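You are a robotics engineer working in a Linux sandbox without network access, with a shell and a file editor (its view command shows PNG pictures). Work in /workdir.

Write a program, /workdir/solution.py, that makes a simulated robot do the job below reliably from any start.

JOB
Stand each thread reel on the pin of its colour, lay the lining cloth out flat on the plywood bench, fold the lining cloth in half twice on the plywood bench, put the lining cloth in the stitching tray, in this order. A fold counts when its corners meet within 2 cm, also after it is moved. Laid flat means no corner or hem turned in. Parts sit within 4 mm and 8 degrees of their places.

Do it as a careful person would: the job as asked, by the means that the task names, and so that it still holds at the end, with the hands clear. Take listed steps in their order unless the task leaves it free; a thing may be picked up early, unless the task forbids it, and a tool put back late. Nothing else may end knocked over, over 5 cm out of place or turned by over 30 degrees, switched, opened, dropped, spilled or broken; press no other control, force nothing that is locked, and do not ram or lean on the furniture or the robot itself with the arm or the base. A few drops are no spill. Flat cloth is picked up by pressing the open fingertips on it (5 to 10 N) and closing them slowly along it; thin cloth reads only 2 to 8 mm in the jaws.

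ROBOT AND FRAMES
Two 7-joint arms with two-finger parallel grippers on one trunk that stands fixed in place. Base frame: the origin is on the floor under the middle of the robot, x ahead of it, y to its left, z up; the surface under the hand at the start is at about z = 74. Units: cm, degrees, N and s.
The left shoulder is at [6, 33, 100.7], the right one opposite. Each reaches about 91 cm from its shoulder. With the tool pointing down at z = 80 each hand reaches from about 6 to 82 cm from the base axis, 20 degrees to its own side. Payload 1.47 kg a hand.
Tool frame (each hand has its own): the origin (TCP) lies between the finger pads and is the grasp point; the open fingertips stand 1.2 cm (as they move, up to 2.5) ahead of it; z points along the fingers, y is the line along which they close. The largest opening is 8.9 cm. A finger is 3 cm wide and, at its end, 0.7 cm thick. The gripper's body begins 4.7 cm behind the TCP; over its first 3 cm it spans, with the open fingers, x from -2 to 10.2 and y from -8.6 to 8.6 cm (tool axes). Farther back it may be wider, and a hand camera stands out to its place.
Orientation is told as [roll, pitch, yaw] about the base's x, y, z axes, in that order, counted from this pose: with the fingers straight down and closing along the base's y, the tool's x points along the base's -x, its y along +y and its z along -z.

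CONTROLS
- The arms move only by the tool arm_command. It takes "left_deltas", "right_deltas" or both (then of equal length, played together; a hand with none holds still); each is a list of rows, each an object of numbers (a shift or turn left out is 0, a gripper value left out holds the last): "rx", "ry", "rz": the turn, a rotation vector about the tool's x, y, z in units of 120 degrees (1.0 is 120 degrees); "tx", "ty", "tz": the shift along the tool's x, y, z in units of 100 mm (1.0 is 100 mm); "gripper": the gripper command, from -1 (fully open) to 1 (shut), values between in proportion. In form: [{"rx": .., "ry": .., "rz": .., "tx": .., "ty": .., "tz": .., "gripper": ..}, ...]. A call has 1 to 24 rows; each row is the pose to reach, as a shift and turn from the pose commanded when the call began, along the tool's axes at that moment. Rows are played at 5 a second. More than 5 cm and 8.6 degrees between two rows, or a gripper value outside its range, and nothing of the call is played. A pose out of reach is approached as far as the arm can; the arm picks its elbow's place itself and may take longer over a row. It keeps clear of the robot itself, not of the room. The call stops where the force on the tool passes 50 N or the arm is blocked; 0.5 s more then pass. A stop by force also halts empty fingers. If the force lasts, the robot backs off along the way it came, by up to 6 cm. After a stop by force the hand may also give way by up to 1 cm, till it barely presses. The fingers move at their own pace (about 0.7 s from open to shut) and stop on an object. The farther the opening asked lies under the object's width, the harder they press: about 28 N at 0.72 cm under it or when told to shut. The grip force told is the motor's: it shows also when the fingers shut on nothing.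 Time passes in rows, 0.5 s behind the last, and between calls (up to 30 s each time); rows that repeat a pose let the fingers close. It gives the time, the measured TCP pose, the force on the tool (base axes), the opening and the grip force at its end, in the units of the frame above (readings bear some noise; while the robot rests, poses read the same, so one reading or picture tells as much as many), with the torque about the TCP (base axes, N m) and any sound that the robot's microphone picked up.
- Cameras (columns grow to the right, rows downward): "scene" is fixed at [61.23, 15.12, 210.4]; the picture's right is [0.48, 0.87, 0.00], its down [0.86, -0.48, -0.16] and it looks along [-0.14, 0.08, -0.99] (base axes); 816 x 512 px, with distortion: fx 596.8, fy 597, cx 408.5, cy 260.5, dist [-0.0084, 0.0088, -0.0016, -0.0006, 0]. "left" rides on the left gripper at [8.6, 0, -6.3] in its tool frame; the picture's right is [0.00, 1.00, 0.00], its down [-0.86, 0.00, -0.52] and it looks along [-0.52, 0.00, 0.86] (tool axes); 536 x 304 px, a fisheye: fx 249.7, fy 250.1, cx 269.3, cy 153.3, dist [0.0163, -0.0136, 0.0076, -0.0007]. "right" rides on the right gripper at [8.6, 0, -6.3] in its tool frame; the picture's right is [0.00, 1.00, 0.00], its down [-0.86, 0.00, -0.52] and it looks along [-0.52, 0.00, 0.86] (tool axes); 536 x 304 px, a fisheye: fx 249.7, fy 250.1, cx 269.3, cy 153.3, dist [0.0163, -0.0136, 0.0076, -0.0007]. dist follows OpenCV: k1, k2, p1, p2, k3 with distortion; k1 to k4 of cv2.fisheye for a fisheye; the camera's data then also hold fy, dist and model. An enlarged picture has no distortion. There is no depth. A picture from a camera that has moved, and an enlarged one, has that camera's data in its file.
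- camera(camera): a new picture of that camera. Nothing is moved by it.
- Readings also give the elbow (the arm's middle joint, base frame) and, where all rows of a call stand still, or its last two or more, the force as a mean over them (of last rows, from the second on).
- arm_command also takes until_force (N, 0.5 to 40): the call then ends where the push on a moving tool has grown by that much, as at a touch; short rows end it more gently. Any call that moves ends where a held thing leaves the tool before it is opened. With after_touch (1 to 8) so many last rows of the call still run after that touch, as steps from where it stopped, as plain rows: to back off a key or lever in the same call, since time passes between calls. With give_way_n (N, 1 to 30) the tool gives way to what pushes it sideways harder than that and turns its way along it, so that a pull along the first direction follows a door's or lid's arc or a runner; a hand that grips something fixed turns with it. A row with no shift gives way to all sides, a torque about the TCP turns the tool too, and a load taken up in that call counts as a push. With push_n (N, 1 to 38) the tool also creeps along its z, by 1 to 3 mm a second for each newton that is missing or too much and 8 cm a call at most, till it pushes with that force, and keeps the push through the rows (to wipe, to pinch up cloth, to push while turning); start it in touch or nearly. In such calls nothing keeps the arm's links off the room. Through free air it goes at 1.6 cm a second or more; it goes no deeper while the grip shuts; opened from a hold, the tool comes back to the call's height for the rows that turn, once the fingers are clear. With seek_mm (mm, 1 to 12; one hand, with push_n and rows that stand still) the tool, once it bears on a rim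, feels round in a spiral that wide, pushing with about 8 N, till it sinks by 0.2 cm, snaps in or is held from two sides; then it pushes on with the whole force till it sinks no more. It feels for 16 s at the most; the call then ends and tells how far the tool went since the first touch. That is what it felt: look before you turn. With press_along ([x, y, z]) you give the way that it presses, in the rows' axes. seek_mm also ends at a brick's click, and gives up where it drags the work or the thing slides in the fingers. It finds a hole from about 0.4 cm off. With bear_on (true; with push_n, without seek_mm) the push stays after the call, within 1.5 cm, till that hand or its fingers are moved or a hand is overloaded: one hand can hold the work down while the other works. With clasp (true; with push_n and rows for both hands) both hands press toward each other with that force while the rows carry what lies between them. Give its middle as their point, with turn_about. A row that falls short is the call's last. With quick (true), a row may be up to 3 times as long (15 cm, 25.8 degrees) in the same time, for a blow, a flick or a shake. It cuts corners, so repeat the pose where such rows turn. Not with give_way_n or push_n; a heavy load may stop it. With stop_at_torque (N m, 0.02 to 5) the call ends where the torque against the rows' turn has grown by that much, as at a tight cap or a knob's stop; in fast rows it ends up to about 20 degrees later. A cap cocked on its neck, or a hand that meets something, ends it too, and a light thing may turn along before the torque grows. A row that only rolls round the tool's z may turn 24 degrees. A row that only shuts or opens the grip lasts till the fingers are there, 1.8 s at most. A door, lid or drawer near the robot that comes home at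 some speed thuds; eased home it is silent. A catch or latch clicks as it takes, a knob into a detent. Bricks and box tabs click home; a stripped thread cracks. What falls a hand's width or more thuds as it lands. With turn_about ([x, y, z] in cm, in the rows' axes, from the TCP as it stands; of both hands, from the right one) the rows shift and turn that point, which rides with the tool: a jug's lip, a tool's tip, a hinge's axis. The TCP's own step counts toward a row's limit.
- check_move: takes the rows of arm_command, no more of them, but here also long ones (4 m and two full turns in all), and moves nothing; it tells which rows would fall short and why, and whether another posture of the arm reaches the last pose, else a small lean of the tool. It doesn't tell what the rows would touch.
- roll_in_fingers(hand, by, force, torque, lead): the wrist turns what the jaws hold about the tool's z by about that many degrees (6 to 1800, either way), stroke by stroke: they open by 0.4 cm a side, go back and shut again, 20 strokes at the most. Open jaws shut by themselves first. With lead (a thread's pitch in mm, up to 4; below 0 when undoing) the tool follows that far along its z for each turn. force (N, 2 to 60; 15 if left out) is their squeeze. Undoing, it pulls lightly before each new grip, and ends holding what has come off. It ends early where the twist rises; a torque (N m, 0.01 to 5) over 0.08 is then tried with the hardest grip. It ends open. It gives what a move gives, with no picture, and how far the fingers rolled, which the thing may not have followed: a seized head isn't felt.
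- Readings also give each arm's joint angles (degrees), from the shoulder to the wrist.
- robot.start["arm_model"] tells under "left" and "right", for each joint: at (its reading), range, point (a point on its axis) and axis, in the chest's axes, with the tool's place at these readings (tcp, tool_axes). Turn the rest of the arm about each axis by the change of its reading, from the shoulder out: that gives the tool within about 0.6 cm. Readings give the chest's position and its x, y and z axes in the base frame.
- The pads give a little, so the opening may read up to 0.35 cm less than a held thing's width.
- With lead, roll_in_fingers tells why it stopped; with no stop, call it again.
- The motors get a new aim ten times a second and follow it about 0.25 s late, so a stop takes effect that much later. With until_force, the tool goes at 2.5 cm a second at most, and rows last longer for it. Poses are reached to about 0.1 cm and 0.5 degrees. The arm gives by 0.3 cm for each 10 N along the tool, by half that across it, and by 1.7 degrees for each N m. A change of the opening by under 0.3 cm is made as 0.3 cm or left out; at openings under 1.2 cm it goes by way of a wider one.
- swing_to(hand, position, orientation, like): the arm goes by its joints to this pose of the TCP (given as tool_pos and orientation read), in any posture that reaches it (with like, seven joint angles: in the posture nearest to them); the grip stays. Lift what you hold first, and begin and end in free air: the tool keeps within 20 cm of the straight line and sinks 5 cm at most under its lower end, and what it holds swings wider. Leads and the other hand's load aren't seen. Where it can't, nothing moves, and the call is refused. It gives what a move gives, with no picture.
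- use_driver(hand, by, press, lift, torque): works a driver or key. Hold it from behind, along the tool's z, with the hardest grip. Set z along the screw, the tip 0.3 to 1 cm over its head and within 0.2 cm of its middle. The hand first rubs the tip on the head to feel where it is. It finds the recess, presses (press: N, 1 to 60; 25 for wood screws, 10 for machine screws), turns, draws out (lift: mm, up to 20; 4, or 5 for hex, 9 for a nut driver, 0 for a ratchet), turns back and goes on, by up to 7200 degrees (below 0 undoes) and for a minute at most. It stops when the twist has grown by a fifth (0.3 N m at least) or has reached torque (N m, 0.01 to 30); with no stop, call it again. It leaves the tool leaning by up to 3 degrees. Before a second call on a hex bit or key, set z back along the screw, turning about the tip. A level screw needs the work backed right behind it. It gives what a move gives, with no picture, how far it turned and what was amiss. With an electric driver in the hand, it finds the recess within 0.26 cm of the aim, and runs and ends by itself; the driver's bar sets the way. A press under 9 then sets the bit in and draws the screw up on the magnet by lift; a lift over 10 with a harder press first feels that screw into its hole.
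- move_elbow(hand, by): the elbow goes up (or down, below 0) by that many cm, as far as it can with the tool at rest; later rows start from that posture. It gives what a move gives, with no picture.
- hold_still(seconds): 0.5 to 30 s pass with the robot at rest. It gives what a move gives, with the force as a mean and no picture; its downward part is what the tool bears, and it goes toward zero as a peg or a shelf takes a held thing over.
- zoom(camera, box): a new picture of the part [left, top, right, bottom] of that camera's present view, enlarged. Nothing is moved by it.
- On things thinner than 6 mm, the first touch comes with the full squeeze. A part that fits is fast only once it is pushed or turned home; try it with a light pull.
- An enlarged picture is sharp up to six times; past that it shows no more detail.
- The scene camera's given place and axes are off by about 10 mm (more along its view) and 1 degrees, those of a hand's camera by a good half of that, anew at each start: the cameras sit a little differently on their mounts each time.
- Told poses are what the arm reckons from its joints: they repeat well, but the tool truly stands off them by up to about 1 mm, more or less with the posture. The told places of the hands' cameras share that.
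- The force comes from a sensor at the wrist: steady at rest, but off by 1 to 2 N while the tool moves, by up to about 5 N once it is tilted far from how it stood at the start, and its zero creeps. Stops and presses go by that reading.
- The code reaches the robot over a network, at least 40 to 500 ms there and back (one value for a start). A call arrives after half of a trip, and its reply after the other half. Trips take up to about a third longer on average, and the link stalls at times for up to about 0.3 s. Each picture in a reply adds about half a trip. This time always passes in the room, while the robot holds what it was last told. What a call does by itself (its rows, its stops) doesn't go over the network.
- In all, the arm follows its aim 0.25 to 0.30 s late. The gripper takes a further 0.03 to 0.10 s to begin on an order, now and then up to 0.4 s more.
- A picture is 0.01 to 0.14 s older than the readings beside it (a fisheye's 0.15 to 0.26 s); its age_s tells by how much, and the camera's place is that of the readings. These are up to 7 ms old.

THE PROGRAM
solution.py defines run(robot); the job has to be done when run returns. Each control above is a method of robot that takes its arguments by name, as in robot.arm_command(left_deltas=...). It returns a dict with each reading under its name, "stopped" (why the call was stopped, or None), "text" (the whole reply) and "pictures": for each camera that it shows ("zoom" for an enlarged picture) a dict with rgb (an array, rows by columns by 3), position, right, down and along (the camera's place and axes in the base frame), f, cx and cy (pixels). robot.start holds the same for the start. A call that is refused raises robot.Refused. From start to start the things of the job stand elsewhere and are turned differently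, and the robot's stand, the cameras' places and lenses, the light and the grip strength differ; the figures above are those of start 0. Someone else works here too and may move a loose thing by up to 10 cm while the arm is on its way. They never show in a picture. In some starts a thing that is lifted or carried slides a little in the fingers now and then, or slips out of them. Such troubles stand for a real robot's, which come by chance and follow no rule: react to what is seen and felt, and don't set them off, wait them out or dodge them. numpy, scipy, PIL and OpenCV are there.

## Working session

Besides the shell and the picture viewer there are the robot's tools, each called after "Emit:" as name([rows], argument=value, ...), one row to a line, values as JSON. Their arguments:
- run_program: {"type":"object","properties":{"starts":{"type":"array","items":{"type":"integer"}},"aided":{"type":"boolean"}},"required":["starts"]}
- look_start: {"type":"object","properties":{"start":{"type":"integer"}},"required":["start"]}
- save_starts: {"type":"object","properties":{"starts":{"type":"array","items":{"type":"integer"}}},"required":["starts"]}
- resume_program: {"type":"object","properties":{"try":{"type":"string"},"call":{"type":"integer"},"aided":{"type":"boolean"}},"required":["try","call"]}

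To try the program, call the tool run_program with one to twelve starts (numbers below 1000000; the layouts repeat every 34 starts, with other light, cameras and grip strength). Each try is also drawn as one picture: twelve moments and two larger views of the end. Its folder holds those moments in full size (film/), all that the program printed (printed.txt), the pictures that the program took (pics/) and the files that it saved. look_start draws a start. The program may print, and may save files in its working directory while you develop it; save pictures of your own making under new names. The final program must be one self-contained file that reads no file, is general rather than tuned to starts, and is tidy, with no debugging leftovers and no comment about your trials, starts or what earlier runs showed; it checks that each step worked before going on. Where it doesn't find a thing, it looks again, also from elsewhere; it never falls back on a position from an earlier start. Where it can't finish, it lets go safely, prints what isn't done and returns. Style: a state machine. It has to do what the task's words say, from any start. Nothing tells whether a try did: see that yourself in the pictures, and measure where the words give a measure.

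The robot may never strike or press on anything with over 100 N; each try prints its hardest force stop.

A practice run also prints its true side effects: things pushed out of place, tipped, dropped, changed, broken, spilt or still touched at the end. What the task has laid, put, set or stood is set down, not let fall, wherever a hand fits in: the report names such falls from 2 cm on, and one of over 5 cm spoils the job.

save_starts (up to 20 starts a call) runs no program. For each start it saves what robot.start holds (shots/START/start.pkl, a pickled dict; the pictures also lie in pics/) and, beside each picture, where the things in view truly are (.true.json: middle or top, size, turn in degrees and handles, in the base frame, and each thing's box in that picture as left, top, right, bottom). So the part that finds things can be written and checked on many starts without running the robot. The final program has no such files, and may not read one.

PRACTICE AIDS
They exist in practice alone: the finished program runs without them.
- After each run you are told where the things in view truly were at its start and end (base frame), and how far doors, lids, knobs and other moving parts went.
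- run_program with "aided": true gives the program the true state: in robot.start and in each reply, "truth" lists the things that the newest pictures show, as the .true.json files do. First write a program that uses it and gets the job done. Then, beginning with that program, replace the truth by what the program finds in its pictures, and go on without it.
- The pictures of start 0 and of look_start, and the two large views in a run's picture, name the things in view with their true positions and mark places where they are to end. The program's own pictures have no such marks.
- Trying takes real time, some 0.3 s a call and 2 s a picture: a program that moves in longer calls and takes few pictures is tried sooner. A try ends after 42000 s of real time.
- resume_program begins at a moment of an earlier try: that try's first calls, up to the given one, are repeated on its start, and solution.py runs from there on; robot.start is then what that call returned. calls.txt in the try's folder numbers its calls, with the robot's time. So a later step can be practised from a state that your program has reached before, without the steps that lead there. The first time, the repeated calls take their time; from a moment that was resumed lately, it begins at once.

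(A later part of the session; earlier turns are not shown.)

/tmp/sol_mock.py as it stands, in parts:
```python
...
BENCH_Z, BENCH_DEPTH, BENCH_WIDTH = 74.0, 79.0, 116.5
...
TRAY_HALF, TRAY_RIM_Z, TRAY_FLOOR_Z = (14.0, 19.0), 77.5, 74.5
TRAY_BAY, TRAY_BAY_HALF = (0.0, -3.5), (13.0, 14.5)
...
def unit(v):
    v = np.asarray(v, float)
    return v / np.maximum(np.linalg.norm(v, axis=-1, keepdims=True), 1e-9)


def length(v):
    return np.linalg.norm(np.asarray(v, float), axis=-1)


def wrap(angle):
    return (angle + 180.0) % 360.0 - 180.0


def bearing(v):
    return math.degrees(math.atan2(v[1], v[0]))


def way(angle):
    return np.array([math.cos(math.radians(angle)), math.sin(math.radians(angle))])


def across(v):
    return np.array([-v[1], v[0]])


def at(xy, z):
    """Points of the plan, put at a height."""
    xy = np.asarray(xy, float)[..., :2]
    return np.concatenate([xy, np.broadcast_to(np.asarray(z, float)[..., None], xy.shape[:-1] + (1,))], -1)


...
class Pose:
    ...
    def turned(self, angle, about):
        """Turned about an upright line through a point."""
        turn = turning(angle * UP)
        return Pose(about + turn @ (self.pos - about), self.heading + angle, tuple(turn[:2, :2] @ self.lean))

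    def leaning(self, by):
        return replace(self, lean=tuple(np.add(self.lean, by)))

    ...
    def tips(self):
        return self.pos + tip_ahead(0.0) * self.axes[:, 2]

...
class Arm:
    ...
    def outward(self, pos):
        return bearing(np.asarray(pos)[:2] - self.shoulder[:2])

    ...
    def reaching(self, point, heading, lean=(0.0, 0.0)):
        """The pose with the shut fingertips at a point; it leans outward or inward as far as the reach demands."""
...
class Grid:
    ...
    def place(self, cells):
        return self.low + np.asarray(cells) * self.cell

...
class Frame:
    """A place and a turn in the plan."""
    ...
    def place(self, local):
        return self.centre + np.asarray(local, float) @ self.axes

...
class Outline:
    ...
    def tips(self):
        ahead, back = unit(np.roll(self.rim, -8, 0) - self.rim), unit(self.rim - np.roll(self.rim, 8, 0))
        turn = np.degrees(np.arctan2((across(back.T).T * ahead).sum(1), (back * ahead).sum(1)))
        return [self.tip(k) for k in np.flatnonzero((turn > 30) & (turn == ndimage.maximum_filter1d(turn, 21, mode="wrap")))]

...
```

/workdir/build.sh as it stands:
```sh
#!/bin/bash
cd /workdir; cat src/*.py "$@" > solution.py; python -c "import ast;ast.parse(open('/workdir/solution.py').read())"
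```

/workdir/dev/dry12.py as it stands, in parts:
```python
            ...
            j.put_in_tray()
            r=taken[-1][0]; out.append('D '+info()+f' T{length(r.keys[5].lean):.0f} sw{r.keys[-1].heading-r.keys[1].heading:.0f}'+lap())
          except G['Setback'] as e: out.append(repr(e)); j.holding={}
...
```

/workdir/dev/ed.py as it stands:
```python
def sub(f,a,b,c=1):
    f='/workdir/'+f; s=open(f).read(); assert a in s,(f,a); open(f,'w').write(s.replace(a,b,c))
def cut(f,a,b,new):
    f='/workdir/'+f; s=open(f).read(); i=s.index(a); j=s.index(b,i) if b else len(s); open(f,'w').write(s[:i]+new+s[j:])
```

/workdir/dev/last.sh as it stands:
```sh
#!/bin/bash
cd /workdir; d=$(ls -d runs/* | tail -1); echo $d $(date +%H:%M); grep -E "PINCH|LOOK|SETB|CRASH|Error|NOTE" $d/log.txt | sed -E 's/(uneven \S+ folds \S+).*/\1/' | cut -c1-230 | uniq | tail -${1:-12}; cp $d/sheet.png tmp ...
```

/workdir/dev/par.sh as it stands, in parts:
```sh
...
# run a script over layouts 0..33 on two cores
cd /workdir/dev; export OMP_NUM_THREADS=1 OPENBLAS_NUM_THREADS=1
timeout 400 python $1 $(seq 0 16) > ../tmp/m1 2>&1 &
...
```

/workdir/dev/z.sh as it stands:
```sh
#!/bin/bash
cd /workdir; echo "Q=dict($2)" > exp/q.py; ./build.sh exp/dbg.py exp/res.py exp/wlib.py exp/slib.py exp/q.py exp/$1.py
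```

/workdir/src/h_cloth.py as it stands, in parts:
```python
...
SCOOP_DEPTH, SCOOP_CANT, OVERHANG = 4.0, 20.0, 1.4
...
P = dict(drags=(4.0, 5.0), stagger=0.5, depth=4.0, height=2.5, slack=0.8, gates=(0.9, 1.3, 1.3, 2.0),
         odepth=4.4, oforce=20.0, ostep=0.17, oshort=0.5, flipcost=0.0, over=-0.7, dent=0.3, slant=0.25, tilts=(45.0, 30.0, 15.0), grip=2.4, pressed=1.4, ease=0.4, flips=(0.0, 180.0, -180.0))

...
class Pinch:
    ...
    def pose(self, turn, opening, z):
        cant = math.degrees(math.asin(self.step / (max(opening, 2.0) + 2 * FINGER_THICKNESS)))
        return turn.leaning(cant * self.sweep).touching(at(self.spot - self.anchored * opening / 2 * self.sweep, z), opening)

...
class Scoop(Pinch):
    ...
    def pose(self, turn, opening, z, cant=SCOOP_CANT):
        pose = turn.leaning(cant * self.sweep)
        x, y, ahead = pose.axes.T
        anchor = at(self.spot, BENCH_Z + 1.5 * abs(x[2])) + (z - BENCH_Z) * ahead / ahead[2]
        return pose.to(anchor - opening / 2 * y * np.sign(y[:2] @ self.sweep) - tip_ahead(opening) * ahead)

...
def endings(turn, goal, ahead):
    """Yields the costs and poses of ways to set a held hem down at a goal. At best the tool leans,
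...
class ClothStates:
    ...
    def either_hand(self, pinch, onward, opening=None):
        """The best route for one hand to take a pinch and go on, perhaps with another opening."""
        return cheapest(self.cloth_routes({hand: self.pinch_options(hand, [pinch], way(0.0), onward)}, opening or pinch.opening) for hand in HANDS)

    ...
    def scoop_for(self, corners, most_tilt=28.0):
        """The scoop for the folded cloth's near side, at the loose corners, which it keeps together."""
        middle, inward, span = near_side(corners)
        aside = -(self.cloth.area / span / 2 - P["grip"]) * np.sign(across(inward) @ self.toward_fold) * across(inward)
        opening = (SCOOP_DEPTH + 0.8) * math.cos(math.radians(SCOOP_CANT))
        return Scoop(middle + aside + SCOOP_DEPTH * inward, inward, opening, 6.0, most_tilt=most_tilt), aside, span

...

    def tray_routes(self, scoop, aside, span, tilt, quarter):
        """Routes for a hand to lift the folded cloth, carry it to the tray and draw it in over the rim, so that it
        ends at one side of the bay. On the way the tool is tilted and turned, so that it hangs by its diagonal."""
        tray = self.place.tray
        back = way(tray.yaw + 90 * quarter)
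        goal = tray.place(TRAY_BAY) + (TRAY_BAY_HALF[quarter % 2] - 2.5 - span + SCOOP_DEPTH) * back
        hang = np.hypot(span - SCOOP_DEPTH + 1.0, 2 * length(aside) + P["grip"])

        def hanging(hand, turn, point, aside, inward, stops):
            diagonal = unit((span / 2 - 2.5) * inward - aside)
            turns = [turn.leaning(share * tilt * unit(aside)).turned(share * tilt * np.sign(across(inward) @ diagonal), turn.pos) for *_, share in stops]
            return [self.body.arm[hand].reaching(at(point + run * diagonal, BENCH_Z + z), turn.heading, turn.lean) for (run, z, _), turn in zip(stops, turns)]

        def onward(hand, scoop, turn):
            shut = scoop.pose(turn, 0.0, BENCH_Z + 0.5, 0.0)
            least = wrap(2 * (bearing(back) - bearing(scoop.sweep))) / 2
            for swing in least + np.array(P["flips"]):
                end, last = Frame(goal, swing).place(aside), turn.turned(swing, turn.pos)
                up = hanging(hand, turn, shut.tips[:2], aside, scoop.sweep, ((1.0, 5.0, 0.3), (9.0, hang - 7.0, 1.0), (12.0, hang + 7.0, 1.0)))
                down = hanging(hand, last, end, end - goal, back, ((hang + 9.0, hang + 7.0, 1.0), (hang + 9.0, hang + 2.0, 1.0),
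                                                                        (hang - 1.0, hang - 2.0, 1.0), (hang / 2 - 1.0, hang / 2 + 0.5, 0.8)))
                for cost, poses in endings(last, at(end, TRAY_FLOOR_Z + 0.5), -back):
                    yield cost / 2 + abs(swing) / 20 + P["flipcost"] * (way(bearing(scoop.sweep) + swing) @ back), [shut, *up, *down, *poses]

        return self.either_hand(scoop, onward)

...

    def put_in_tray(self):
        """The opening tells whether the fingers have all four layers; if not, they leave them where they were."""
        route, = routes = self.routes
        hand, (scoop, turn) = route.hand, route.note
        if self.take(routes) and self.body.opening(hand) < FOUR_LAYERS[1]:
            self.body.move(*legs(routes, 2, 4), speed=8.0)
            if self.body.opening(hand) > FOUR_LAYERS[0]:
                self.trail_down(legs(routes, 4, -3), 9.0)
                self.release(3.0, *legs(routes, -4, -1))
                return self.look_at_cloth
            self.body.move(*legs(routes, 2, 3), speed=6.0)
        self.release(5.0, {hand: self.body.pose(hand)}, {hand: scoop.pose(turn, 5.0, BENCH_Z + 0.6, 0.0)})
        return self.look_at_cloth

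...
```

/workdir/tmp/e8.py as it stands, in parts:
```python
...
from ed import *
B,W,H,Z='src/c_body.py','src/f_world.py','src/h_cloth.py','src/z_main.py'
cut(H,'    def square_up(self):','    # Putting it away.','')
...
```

```bash
cd /workdir && dev/last.sh 30; grep "NOTE route" $(ls -d runs/* | tail -1)/log.txt
```

```text
runs/085_start9 06:43
  LOOK #4 area 408 sides [18.59 21.19 19.29 21.53] uneven 0.7 folds 2
NOTE start S 1.8 23.8,4.3,74.3 23.9,4.9,74.2 23.7,4.1,75.8 24.1,5.0,74.6 75.8 [8.01, 3.52]
  LOOK #17 area 411 sides [18.55 21.3  19.2  21.81] uneven 0.6 folds 2
NOTE pat S 1.9 23.8,4.3,74.4 23.9,4.8,74.2 23.6,3.9,75.8 24.1,4.9,74.6 75.8 [0.0, 3.52]
  PINCH right spot [27.34  2.78] in -1 ridge True open 4.51052457977236 F 6.0 h89 lean [0. 7.] -> w 0.53
NOTE route right [32.96 -4.31 92.49] h44 l[12. 10.] [ 34.84  -6.65 106.49] h44 l[11. 12.] [ 37.1  -23.32 107.08] h61 l[ 3. 38.] [ 37.1  -23.32 102.08] h61 l[ 3. 38.] [ 46.26 -27.33  98.24] h61 l[26. 45.] [ 57.74 -32.34  88.05] h52
NOTE hung S 1.9 37.9,-23.1,104.1 38.1,-22.5,104.3 37.9,-24.2,105.2 38.2,-22.9,104.6 105.2 [0.0, 0.35]
NOTE drag S 2.0 57.8,-32.2,90.1 58.1,-31.7,90.3 57.2,-33.3,91.1 58.0,-32.1,90.7 91.1 [0.0, 0.35]
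NOTE down S 2.1 69.8,-36.5,77.5 70.5,-36.3,77.3 69.5,-36.8,79.1 70.3,-36.5,78.0 79.1 [0.0, 0.44]
  LOOK #41 area 408 sides [17.98 21.23 21.13 20.71] uneven 2.6 folds 2
NOTE put_in_tray S 3.4 70.5,-40.1,76.2 71.0,-39.9,76.2 71.5,-43.1,75.1 71.6,-40.7,76.4 76.8 [0.0, 2.97]
NOTE route right [32.96 -4.31 92.49] h44 l[12. 10.] [ 34.84  -6.65 106.49] h44 l[11. 12.] [ 37.1  -23.32 107.08] h61 l[ 3. 38.] [ 37.1  -23.32 102.08] h61 l[ 3. 38.] [ 46.26 -27.33  98.24] h61 l[26. 45.] [ 57.74 -32.34  88.05] h52 l[27. 34.] [ 67.69 -34.75  77.98] h16 l[7. 2.] [ 68.31 -36.96  75.18] h16 l[7. 2.]
```

View /workdir/tmp/a.png

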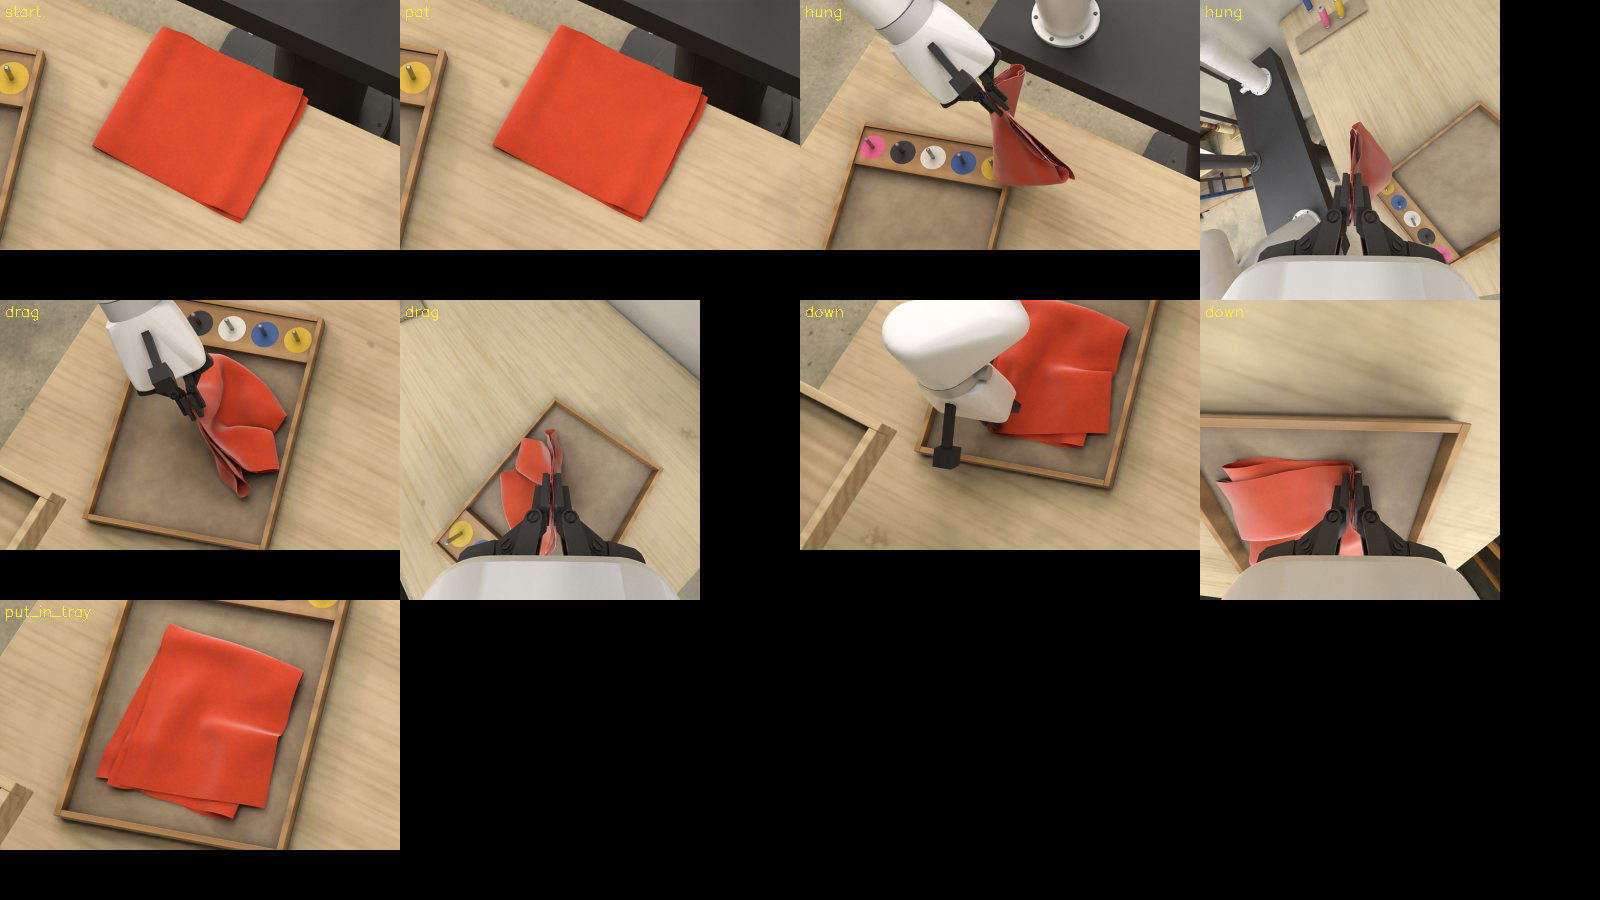

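```bash
cd /workdir; sed -n '/STATE put_in_tray/,$p' runs/085_start9/log.txt | grep -v "zoom\|camera" | cut -c1-170 | head -40; for r in 067 068 077 078 079 080; do for d in runs/${r}_*; do echo $d; grep -A3 "ridge True" $d/log.txt | grep -v zoom | cut -c1-150 | tail -4;  grep "NOTE" $d/log.txt | tail -1| cut -c1-150; grep TRAIL $d/log.txt | tail -1 | cut -c1-100; done; done
```

```text
STATE put_in_tray
  #19 [450.7s real 91 cpu 3] swing  R [ 41.86 -33.99  95.99] h19 l[  7. -11.] w3.52 F[ 0.  -0.3 -0.2] T[ 0.05  0.02 -0.01] dq 63 off 0.5
  #20 [453.1s real 93 cpu 3] swing  R [24.42  2.56 90.96] h90 l[20.  7.] w3.52 F[ 0.1 -0.2  0.1] T[ 0.04  0.   -0.  ] dq 61 off 2.3
  #21 [454.5s real 94 cpu 3] arm_c  R [24.45  2.67 82.6 ] h89 l[20.  7.] w4.51 F[ 0.1 -0.1 -0.3] T[ 0.01  0.01 -0.02]
      C 23.8,4.3,74.4 23.9,4.8,74.2 23.6,3.9,75.8 24.1,4.9,74.6 0.26 75.8
  #22 [457.6s real 96 cpu 3] arm_c {'until_force': 15.0} R [23.82  2.3  77.47] h90 l[20.  7.] w4.51 F[ 0.  -0.1 -0.4] T[-0.03  0.   -0.01]
      C 23.8,4.3,74.4 23.9,4.8,74.2 23.6,3.9,75.8 24.1,4.9,74.6 0.26 75.8
  #23 [459.2s real 99 cpu 3] arm_c  R [24.41  2.7  75.71] h89 l[20.  7.] w4.55 F[-1.1 -1.1  5.7] T[-0.15 -0.05 -0.02]
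      C 24.0,4.4,74.6 24.0,4.9,74.3 24.0,4.1,76.0 24.2,5.0,74.9 0.25 76.0
  #24 [475.1s real 176 cpu 3] arm_c  R [26.59  2.5  77.04] h89 l[-0.  7.] w0.53 F[-0.3 -0.4  1. ] T[-0.02  0.05  0.01]
      C 26.4,4.1,76.3 26.4,4.6,76.1 26.7,3.8,77.8 26.5,4.6,76.6 0.25 77.8
  PINCH right spot [27.34  2.78] in -1 ridge True open 4.51052457977236 F 6.0 h89 lean [0. 7.] -> w 0.53
  #25 [477.2s real 189 cpu 3] arm_c  R [27.71  0.98 81.72] h76 l[ 5. 20.] w0.35 F[ 0.  -0.3 -0.2] T[0.01 0.04 0.01]
      C 28.1,2.7,81.4 28.2,3.3,81.3 28.1,1.9,82.8 28.2,3.0,81.9 0.24 82.8
NOTE route right [32.96 -4.31 92.49] h44 l[12. 10.] [ 34.84  -6.65 106.49] h44 l[11. 12.] [ 37.1  -23.32 107.08] h61 l[ 3. 38.] [ 37.1  -23.32 102.08] h61 l[ 3. 38.] [ 46
  #26 [483.0s real 220 cpu 3] arm_c  R [ 37.19 -24.71 104.01] h61 l[ 2. 38.] w0.35 F[ 0.3 -0.4 -0.2] T[0.05 0.   0.02]
      C 37.9,-23.1,104.1 38.1,-22.5,104.3 37.9,-24.3,105.2 38.2,-22.9,104.6 0.09 105.2
  #27 [484.7s real 228 cpu 3] arm_c  R [ 37.19 -24.71 104.02] h61 l[ 2. 38.] w0.35 F[ 0.2 -0.4 -0.2] T[0.04 0.   0.03]
      C 37.9,-23.1,104.1 38.1,-22.5,104.3 37.9,-24.2,105.2 38.2,-22.9,104.6 0.08 105.2
NOTE hung S 1.9 37.9,-23.1,104.1 38.1,-22.5,104.3 37.9,-24.2,105.2 38.2,-22.9,104.6 105.2 [0.0, 0.35]
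  #30 [490.4s real 256 cpu 3] arm_c  R [ 56.77 -33.62  89.74] h52 l[26. 34.] w0.35 F[ 0.1  0.  -0.3] T[-0.02 -0.05 -0.  ]
      C 57.8,-32.2,90.1 58.1,-31.7,90.3 57.2,-33.3,91.1 58.0,-32.1,90.7 0.14 91.1
NOTE drag S 2.0 57.8,-32.2,90.1 58.1,-31.7,90.3 57.2,-33.3,91.1 58.0,-32.1,90.7 91.1 [0.0, 0.35]
  #33 [495.3s real 282 cpu 4] arm_c  R [ 67.39 -34.79  80.44] h15 l[7. 2.] w0.35 F[ 0.  -0.1 -0.1] T[ 0.03 -0.02 -0.02]
      C 68.9,-34.3,79.7 69.6,-34.1,79.5 68.5,-34.6,81.3 69.4,-34.3,80.1 0.21 81.3
  #34 [498.3s real 299 cpu 4] arm_c {'until_force': 15.0} R [ 68.34 -36.96  78.34] h16 l[7. 2.] w0.44 F[ 0.1  1.3 10.1] T[ 0.15 -0.01 -0.  ]
      C 69.8,-36.5,77.5 70.5,-36.3,77.3 69.5,-36.8,79.1 70.3,-36.5,78.0 0.23 79.1
NOTE down S 2.1 69.8,-36.5,77.5 70.5,-36.3,77.3 69.5,-36.8,79.1 70.3,-36.5,78.0 79.1 [0.0, 0.44]
  #37 [502.8s real 325 cpu 5] arm_c  R [ 67.87 -37.22  77.25] h15 l[6. 2.] w3.04 F[ 0.6 -0.4  5.7] T[ 0.04 -0.07  0.01]
      C 69.5,-37.4,76.4 70.1,-37.1,76.5 69.9,-38.0,78.4 70.6,-37.5,77.0 0.24 78.4
  #38 [505.8s real 336 cpu 5] arm_c  R [ 68.61 -39.94  90.58] h16 l[7. 2.] w2.97 F[0.3 0.1 0. ] T[ 0.01 -0.04  0.  ]
      C 70.5,-40.1,76.2 71.0,-39.9,76.2 71.5,-43.1,75.1 71.6,-40.7,76.4 0.26 76.8
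STATE look_at_cloth
  #39 [508.6s real 338 cpu 5] swing  R [ 20.94 -58.93 100.97] h-45 l[0. 0.] w2.97 F[ 0.3 -0.1  0. ] T[ 0.02 -0.05  0.  ] dq 85 off 2.1
  LOOK #41 area 408 sides [17.98 21.23 21.13 20.71] uneven 2.6 folds 2 stuck 0 (0.26, [[70.5, -40.1, 76.2], [71.0, -39.9, 76.2], [71.5, -43.1, 75.1], [71.6, -40.7, 76.4]]
NOTE put_in_tray S 3.4 70.5,-40.1,76.2 71.0,-39.9,76.2 71.5,-43.1,75.1 71.6,-40.7,76.4 76.8 [0.0, 2.97]
runs/067_start54
NOTE tray S 1.5 55.7,-41.6,75.0 54.8,-42.0,74.7 55.1,-42.1,74.7 56.3,-41.7,74.9 76.5 [8.03, 2.94]
runs/068_start54
NOTE push_to_edge S 0.5 26.6,2.9,74.6 26.4,2.8,74.1 26.5,2.7,74.1 26.6,2.5,74.4 75.8 [8.03, 3.52]
runs/077_start9
NOTE push_to_edge S 0.7 25.7,-17.7,74.2 25.5,-17.3,74.7 25.3,-17.4,74.1 25.7,-17.0,74.2 75.4 [7.96, 3.52]
runs/078_start9
NOTE stroke_flat S 6.6 30.5,-12.3,74.3 30.1,-9.3,74.6 26.4,-14.8,74.1 26.9,-14.3,74.2 77.0 [0.0, 3.52]
runs/079_start9
NOTE square_up S 8.2 29.1,-15.8,74.3 30.5,-8.1,74.7 28.8,-16.1,74.1 29.2,-15.7,74.3 78.6 [8.01, 3.52]
runs/080_start9
  PINCH right spot [27.81  9.22] in 3 ridge True open 4.51052457977236 F 6.0 h93 lean [-0.  0.] -> w 0.35
  #59 [454.7s real 354 cpu 5] arm_c  R [28.83  9.32 81.8 ] h93 l[-0. -0.] w0.35 F[ 0.4 -0.1 -0.4] T[ 0.04  0.03 -0.  ]
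      C 28.6,14.0,81.4 28.2,14.3,80.9 29.1,13.9,81.6 28.7,14.4,81.2 0.22 81.6
  TRAIL hands 1 dir -74 run 24 right [ 65.75 -39.38  75.5 ] h16 l[0. 0.]
NOTE put_in_tray S 1.1 70.7,-40.9,74.8 70.7,-40.1,74.8 70.6,-41.2,74.7 70.9,-40.7,74.7 77.6 [8.01, 4.99]
  TRAIL hands 1 dir -74 run 24 right [ 65.75 -39.38  75.5 ] h16 l[0. 0.]
```

```bash
cd /workdir && cat > /tmp/e.py <<'E'
import sys,re; sys.path.insert(0,'/workdir/dev')
from ed import *
f='src/h_cloth.py'
cut(f,'    def tray_routes(','    def put_in_tray(','''    def tray_routes(self, scoop, aside, span, flip, tilt):
        """Routes for a hand to lift the folded cloth, carry it to the tray and draw it in over the rim, with the
        same side up or flipped. On the way the tool is tilted and turned, so that it hangs by its diagonal."""
        tray = self.place.tray
        hang = np.hypot(span - SCOOP_DEPTH + 1.0, 2 * length(aside) + P["grip"])

        def hanging(hand, turn, point, aside, inward, *stops):
            diagonal = unit((span / 2 - 2.5) * inward - aside)
            turns = [turn.leaning(share * tilt * unit(aside)).turned(share * tilt * np.sign(across(inward) @ diagonal), turn.pos) for *_, share in stops]
            return [self.body.arm[hand].reaching(at(point + run * diagonal, BENCH_Z + z), turn.heading, turn.lean) for (run, z, _), turn in zip(stops, turns)]

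        def onward(hand, scoop, turn):
            shut = scoop.pose(turn, 0.0, BENCH_Z + 0.5, 0.0)
            up = hanging(hand, turn, shut.tips[:2], aside, scoop.sweep, (1.0, 5.0, 0.3), (9.0, hang - 7.0, 1.0), (12.0, hang + 7.0, 1.0))
            for quarter, round_about in itertools.product(range(4), (-360, 0, 360)):
                back = way(tray.yaw + 90 * quarter)
                swing = wrap(bearing(back) - bearing(scoop.sweep) + flip) + round_about
                goal = tray.place(TRAY_BAY) + (TRAY_BAY_HALF[quarter % 2] - 2.5 - span + SCOOP_DEPTH) * back
                end, last = Frame(goal, swing).place(aside), turn.turned(swing, turn.pos)
                if abs(last.heading - self.body.arm[hand].outward(end)) < 185.0:
                    down = hanging(hand, last, end, end - goal, back, (hang + 8.0, hang + 7.0, 1.0), (hang + 8.0, hang + 2.0, 1.0),
                                   (hang - 1.0, hang - 2.0, 1.0), (hang / 2 - 1.0, hang / 2 + 0.5, 0.8))
                    for cost, poses in endings(last, at(end, TRAY_FLOOR_Z + P["floor"]), -back):
                        yield cost / 2 + abs(swing) / 20, [shut, *up, *down, *poses]

        return self.either_hand(scoop, onward, 3.5)

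    def routes_to_tray(self, corners, most_tilt):
        """The same for a cloth that overhangs the bench. Its layers shift least if it isn't flipped."""
        scoop = self.scoop_for(corners, most_tilt)
        return next(filter(None, (self.tray_routes(*scoop, *how) for how in itertools.product(P["flips"], P["tilts"]))), None)

''')
sub(f,'flipcost=0.0, ','floor=1.0, ')
sub(f,'flips=(0.0, 180.0, -180.0)','flips=(0.0, 180.0)')
E
python /tmp/e.py; ./build.sh exp/dbg.py; cp solution.py /tmp/sol_mock.py;  dev/z.sh u3 "steps=2"; cd dev; sed -i "s/T{length(r.keys\[5\].lean):.0f} sw{r.keys\[-1\].heading-r.keys\[1\].heading:.0f}/T{abs(r.keys[7].heading-r.keys[-1].heading):.0f} sw{r.keys[-1].heading-r.keys[1].heading:.0f} L{length(r.keys[-2].lean):.0f} s{length(r.keys[-2].pos-r.keys[-3].pos):.0f} {\"FLIP\" if G[\"way\"](G[\"bearing\"](r.note[0].sweep)+r.keys[-1].heading-r.keys[1].heading)@(r.keys[-5].tips-r.keys[-4].tips)[:2]<0 else \"\"}/" dry12.py; cat par.sh; export SOL=/tmp/sol_mock.py; (./par.sh dry12.py > /tmp/mock12.txt 2>&1 &)
```

```text
#!/bin/bash
# run a script over layouts 0..33 on two cores
cd /workdir/dev; export OMP_NUM_THREADS=1 OPENBLAS_NUM_THREADS=1
timeout 400 python $1 $(seq 0 16) > ../tmp/m1 2>&1 &
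timeout 400 python $1 $(seq 17 33) > ../tmp/m2 2>&1; wait; cat ../tmp/m1 ../tmp/m2
```

Emit:
resume_program(try="084_start9", call=165, aided=true)

```text
start 9: the program ran to its end; ended at 475 s after 34 calls; force stops 0; side effects: none; picture: runs/086_start9/film.png
truly, at the start (base frame, cm): stitching tray middle [55.5, -36.1, 76.7], turned 106.0 degrees; thread reel middle [40.3, 48.7, 76.8], turned 136.0 degrees; thread reel middle [60.4, 38.8, 76.8], turned 157.0 degrees; thread reel middle [43.8, 34.9, 77.7], turned -94.0 degrees; thread reel middle [50.0, 34.4, 77.7], turned -94.0 degrees; thread reel middle [37.8, 26.0, 76.8], turned 85.0 degrees; lining cloth middle [52.6, 5.1, 76.2], its own corners [[56.8, 11.5, 74.1], [63.7, 3.3, 74.8], [47.3, -6.2, 74.1], [41.2, 14.5, 74.1]], 27% lying open; plywood bench top [64.5, -4.3, 74.0], turned -90.0 degrees; stitching tray top [58.9, -35.1, 74.5], turned 106.0 degrees; reel board middle [43.8, 34.9, 74.4], turned -94.0 degrees
truly, at the end (base frame, cm): stitching tray middle [55.5, -36.1, 76.7], turned 106.0 degrees; thread reel middle [40.3, 48.7, 76.8], turned 136.0 degrees; thread reel middle [60.4, 38.8, 76.8], turned 157.0 degrees; thread reel middle [43.8, 34.9, 77.7], turned -94.0 degrees; thread reel middle [50.0, 34.4, 77.7], turned -94.0 degrees; thread reel middle [58.0, 45.5, 76.8], turned 111.0 degrees; lining cloth middle [55.7, -35.6, 74.9], its own corners [[66.2, -43.3, 74.9], [66.4, -44.2, 74.8], [66.7, -42.7, 76.5], [66.3, -44.1, 75.2]], 26% lying open; plywood bench top [64.5, -4.3, 74.0], turned -90.0 degrees; stitching tray top [58.9, -35.1, 74.5], turned 106.0 degrees; reel board middle [43.8, 34.9, 74.4], turned -94.0 degrees
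```

```bash
cd /workdir && dev/last.sh 30; grep "NOTE route" $(ls -d runs/* | tail -1)/log.txt; cat /tmp/mock12.txt | cut -c1-330
```

```text
runs/086_start9 06:58
  LOOK #4 area 409 sides [18.61 21.18 19.28 21.54] uneven 0.7 folds 2
NOTE start S 1.8 23.8,4.3,74.3 23.9,4.9,74.2 23.7,4.1,75.8 24.1,5.0,74.6 75.8 [8.01, 3.52]
  PINCH right spot [27.28  2.84] in -1 ridge True open 4.51052457977236 F 6.0 h89 lean [0. 0.] -> w 0.35
NOTE route right [32.94 -4.16 92.34] h44 l[12.  9.] [ 34.82  -6.49 106.33] h44 l[10. 11.] [ 36.93 -23.61 106.99] h-119 l[-22. -39.] [ 36.93 -23.61 101.99] h-119 l[-22. -39.] [ 44.34 -28.71  97.99] h-119 l[-22. -39.] [ 54.61 -35.79
NOTE hung S 2.5 37.1,-23.4,103.9 36.7,-24.2,104.4 37.7,-22.0,105.0 36.8,-23.7,104.4 105.0 [8.01, 0.35]
NOTE drag S 2.5 54.7,-35.8,89.9 54.4,-36.8,90.2 55.0,-34.5,91.1 54.4,-36.3,90.3 91.1 [8.01, 0.35]
NOTE down S 2.4 64.4,-43.4,77.1 64.7,-44.3,76.8 64.2,-43.1,78.8 64.5,-44.1,77.1 78.8 [8.01, 0.35]
  LOOK #29 area 409 sides [21.5  19.55 20.92 18.7 ] uneven 0.9 folds 3
NOTE put_in_tray S 2.3 66.2,-43.3,74.9 66.4,-44.2,74.8 66.7,-42.7,76.5 66.3,-44.1,75.2 76.5 [8.01, 2.99]
NOTE route right [32.94 -4.16 92.34] h44 l[12.  9.] [ 34.82  -6.49 106.33] h44 l[10. 11.] [ 36.93 -23.61 106.99] h-119 l[-22. -39.] [ 36.93 -23.61 101.99] h-119 l[-22. -39.] [ 44.34 -28.71  97.99] h-119 l[-22. -39.] [ 54.61 -35.79  87.85] h-110 l[-12. -34.] [ 61.83 -42.92  78.3 ] h-74 l[0. 0.] [ 64.05 -42.29  75.5 ] h-74 l[0. 0.]
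```

View /workdir/tmp/a.png

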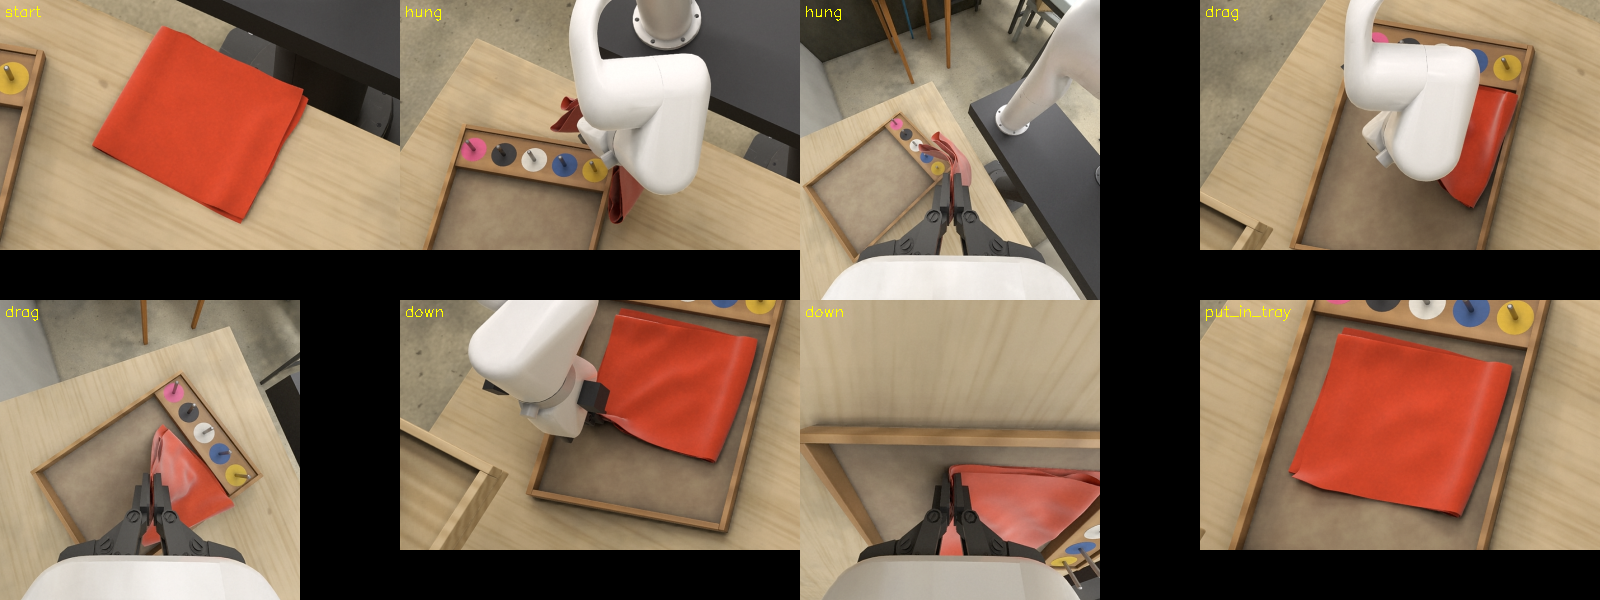

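```bash
cd /workdir && sed -n '/NOTE F2/,/NOTE pat/p' runs/083_start9/log.txt | grep -v "zoom\|camera" | cut -c1-170 | head -30; sed -n '/STATE pat_ends/,/NOTE pat/p' runs/085_start9/log.txt | grep -v "zoom\|camera" | cut -c1-170 | head -30;  cat /tmp/mock12.txt | cut -c1-330
```

```text
NOTE F2 S 1.9 28.8,23.2,74.3 28.8,23.7,74.2 28.6,22.9,75.9 28.9,23.7,74.5 75.9 [3.04, 3.52]
  #20 [347.4s real 102 cpu 3] swing  R [ 52.64 -33.21  98.77] h-19 l[ -3. -13.] w3.52 F[-0.1 -0.1 -0.2] T[0.03 0.01 0.01] dq 44 off 2.9
  #21 [349.6s real 103 cpu 3] swing  R [37.86 20.11 91.02] h0 l[0. 0.] w3.52 F[-0.3 -0.4 -0.1] T[0.06 0.05 0.  ] dq 46 off 0.3
  #22 [351.6s real 105 cpu 3] arm_c  R [37.94 20.05 83.41] h0 l[-0. -0.] w0.0 F[0. 0. 0.] T[0.02 0.01 0.  ]
      C 28.8,23.2,74.3 28.8,23.7,74.2 28.6,22.9,75.9 28.9,23.7,74.5 0.27 75.9
  #23 [354.7s real 107 cpu 3] arm_c {'until_force': 15.0} R [37.88 20.08 78.21] h0 l[-0. -0.] w0.0 F[-0.2  0.  -0.2] T[0.02 0.05 0.  ]
      C 28.8,23.2,74.3 28.8,23.7,74.2 28.6,22.9,75.9 28.9,23.7,74.5 0.27 75.9
  #24 [356.3s real 110 cpu 3] arm_c  R [37.98 20.14 76.69] h0 l[0. 1.] w0.0 F[-0.9 -1.4  4.6] T[ 0.04  0.04 -0.01]
      C 28.8,23.2,74.3 28.8,23.7,74.2 28.6,23.0,75.9 28.9,23.7,74.6 0.27 75.9
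  #25 [362.1s real 133 cpu 3] arm_c  R [35.27 20.   78.79] h0 l[0. 0.] w0.0 F[-0.5 -0.2 -0.3] T[0.05 0.08 0.01]
      C 28.8,23.2,74.3 28.8,23.7,74.2 28.6,23.0,75.9 28.9,23.7,74.5 0.27 75.9
  #26 [367.8s real 151 cpu 3] arm_c  R [32.55 21.42 76.94] h0 l[0. 0.] w0.0 F[-0.1  0.2  0. ] T[-0.    0.02 -0.  ]
      C 28.9,23.3,74.2 28.9,23.8,74.1 28.8,23.2,75.8 29.0,23.8,74.5 0.26 75.8
  #27 [373.6s real 174 cpu 3] arm_c  R [29.87 21.33 77.46] h0 l[0. 0.] w0.0 F[-0.3 -0.1 -0.4] T[0.04 0.05 0.01]
      C 28.9,23.3,74.2 28.9,23.8,74.2 28.4,23.2,75.1 29.0,23.8,74.5 0.27 75.4
  #28 [376.2s real 183 cpu 3] arm_c  R [29.92 22.65 78.83] h0 l[0. 0.] w0.0 F[-0.2 -0.4 -0.4] T[0.08 0.04 0.01]
      C 28.9,23.3,74.2 28.9,23.8,74.2 28.4,23.2,75.2 28.9,23.8,74.5 0.27 75.4
  #29 [377.9s real 184 cpu 3] arm_c  R [29.9  22.65 91.04] h0 l[0. 0.] w0.0 F[-0.2 -0.2 -0.2] T[0.05 0.03 0.01]
      C 28.9,23.3,74.2 28.9,23.8,74.2 28.4,23.2,75.2 28.9,23.8,74.5 0.27 75.4
STATE look_at_cloth
  #30 [380.0s real 186 cpu 3] swing  R [ 51.64 -30.8   98.18] h-20 l[ -3. -13.] w0.0 F[-0.3 -0.4 -0.4] T[0.08 0.04 0.  ] dq 49 off 3.1
  #31 [382.1s real 188 cpu 3] swing  R [ 20.97 -59.02 100.97] h-45 l[-0.  0.] w0.0 F[-0.2 -0.1 -0.1] T[ 0.04 -0.01  0.01] dq 48 off 1.9
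  LOOK #33 area 412 sides [18.52 21.66 19.09 21.83] uneven 0.7 folds 2 stuck 0 (0.27, [[28.9, 23.3, 74.2], [28.9, 23.8, 74.2], [28.4, 23.2, 75.2], [28.9, 23.8, 74.5]])
NOTE pat S 1.3 28.9,23.3,74.2 28.9,23.8,74.2 28.4,23.2,75.2 28.9,23.8,74.5 75.4 [3.04, 0.0]
STATE pat_ends
  #6 [412.5s real 10 cpu 2] swing  L [27.18 -5.5  91.  ] h89 l[-0.  0.] w8.01 F[-0.1  0.3 -0.3] T[-0.02 -0.06  0.  ] dq 165 off 8.8
  #7 [413.9s real 10 cpu 2] arm_c  L [27.24 -5.55 83.46] h89 l[-0. -0.] w0.0 F[-0.1  0.3  0.2] T[-0.01 -0.07 -0.01]
      C 23.8,4.3,74.3 23.9,4.9,74.2 23.7,4.1,75.8 24.1,5.0,74.6 0.26 75.8
  #8 [416.9s real 13 cpu 2] arm_c {'until_force': 15.0} L [27.12 -5.49 78.16] h89 l[0. 0.] w0.0 F[-0.1  0.2  0. ] T[-0.03 -0.05 -0.01]
      C 23.8,4.3,74.3 23.9,4.9,74.2 23.7,4.1,75.8 24.1,5.0,74.6 0.26 75.8
  #9 [418.5s real 16 cpu 2] arm_c  L [27.17 -5.59 76.69] h89 l[-0. -0.] w0.0 F[-1.1  1.3  5.3] T[-0.    0.   -0.01]
      C 23.8,4.3,74.3 23.9,4.8,74.2 23.6,4.0,75.8 24.1,5.0,74.6 0.26 75.8
  #10 [424.3s real 36 cpu 2] arm_c  L [27.17 -8.24 78.9 ] h90 l[-0. -0.] w0.0 F[ 0.1  0.4 -0.2] T[-0.   -0.08  0.  ]
      C 23.8,4.3,74.3 23.9,4.8,74.2 23.7,4.0,75.8 24.1,5.0,74.6 0.26 75.8
  #11 [430.0s real 53 cpu 2] arm_c  L [ 25.78 -10.91  76.97] h90 l[-0. -0.] w0.0 F[-0.2  0.1  0.1] T[-0.04 -0.02  0.  ]
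      C 23.8,4.3,74.3 23.9,4.8,74.2 23.6,4.0,75.8 24.1,5.0,74.6 0.26 75.8
  #12 [436.0s real 72 cpu 2] arm_c  L [ 25.79 -13.52  77.46] h90 l[-0. -0.] w0.0 F[-0.1  0.3 -0.3] T[-0.03 -0.06  0.  ]
      C 23.8,4.3,74.3 23.9,4.8,74.2 23.6,3.9,75.8 24.1,5.0,74.6 0.26 75.8
  #13 [438.5s real 80 cpu 2] arm_c  L [ 24.45 -13.53  78.84] h90 l[-0. -0.] w0.0 F[ 0.   0.3 -0.2] T[-0.02 -0.07  0.  ]
      C 23.8,4.3,74.4 23.9,4.8,74.2 23.6,3.9,75.8 24.1,4.9,74.6 0.26 75.8
  #14 [440.9s real 81 cpu 2] arm_c  L [ 24.47 -13.51  91.06] h89 l[-0. -0.] w0.0 F[ 0.   0.2 -0.1] T[-0.01 -0.04 -0.01]
      C 23.8,4.3,74.4 23.9,4.8,74.2 23.6,3.9,75.8 24.1,4.9,74.6 0.26 75.8
STATE look_at_cloth
  #15 [445.4s real 84 cpu 2] swing  L [34.12 43.24 94.97] h5 l[-0. -0.] w0.0 F[-0.1  0.3  0. ] T[-0.05  0.01  0.  ] dq 174 off 0.2
  LOOK #17 area 411 sides [18.55 21.3  19.2  21.81] uneven 0.6 folds 2 stuck 0 (0.26, [[23.8, 4.3, 74.4], [23.9, 4.8, 74.2], [23.6, 3.9, 75.8], [24.1, 4.9, 74.6]])
NOTE pat S 1.9 23.8,4.3,74.4 23.9,4.8,74.2 23.6,3.9,75.8 24.1,4.9,74.6 75.8 [0.0, 3.52]
```

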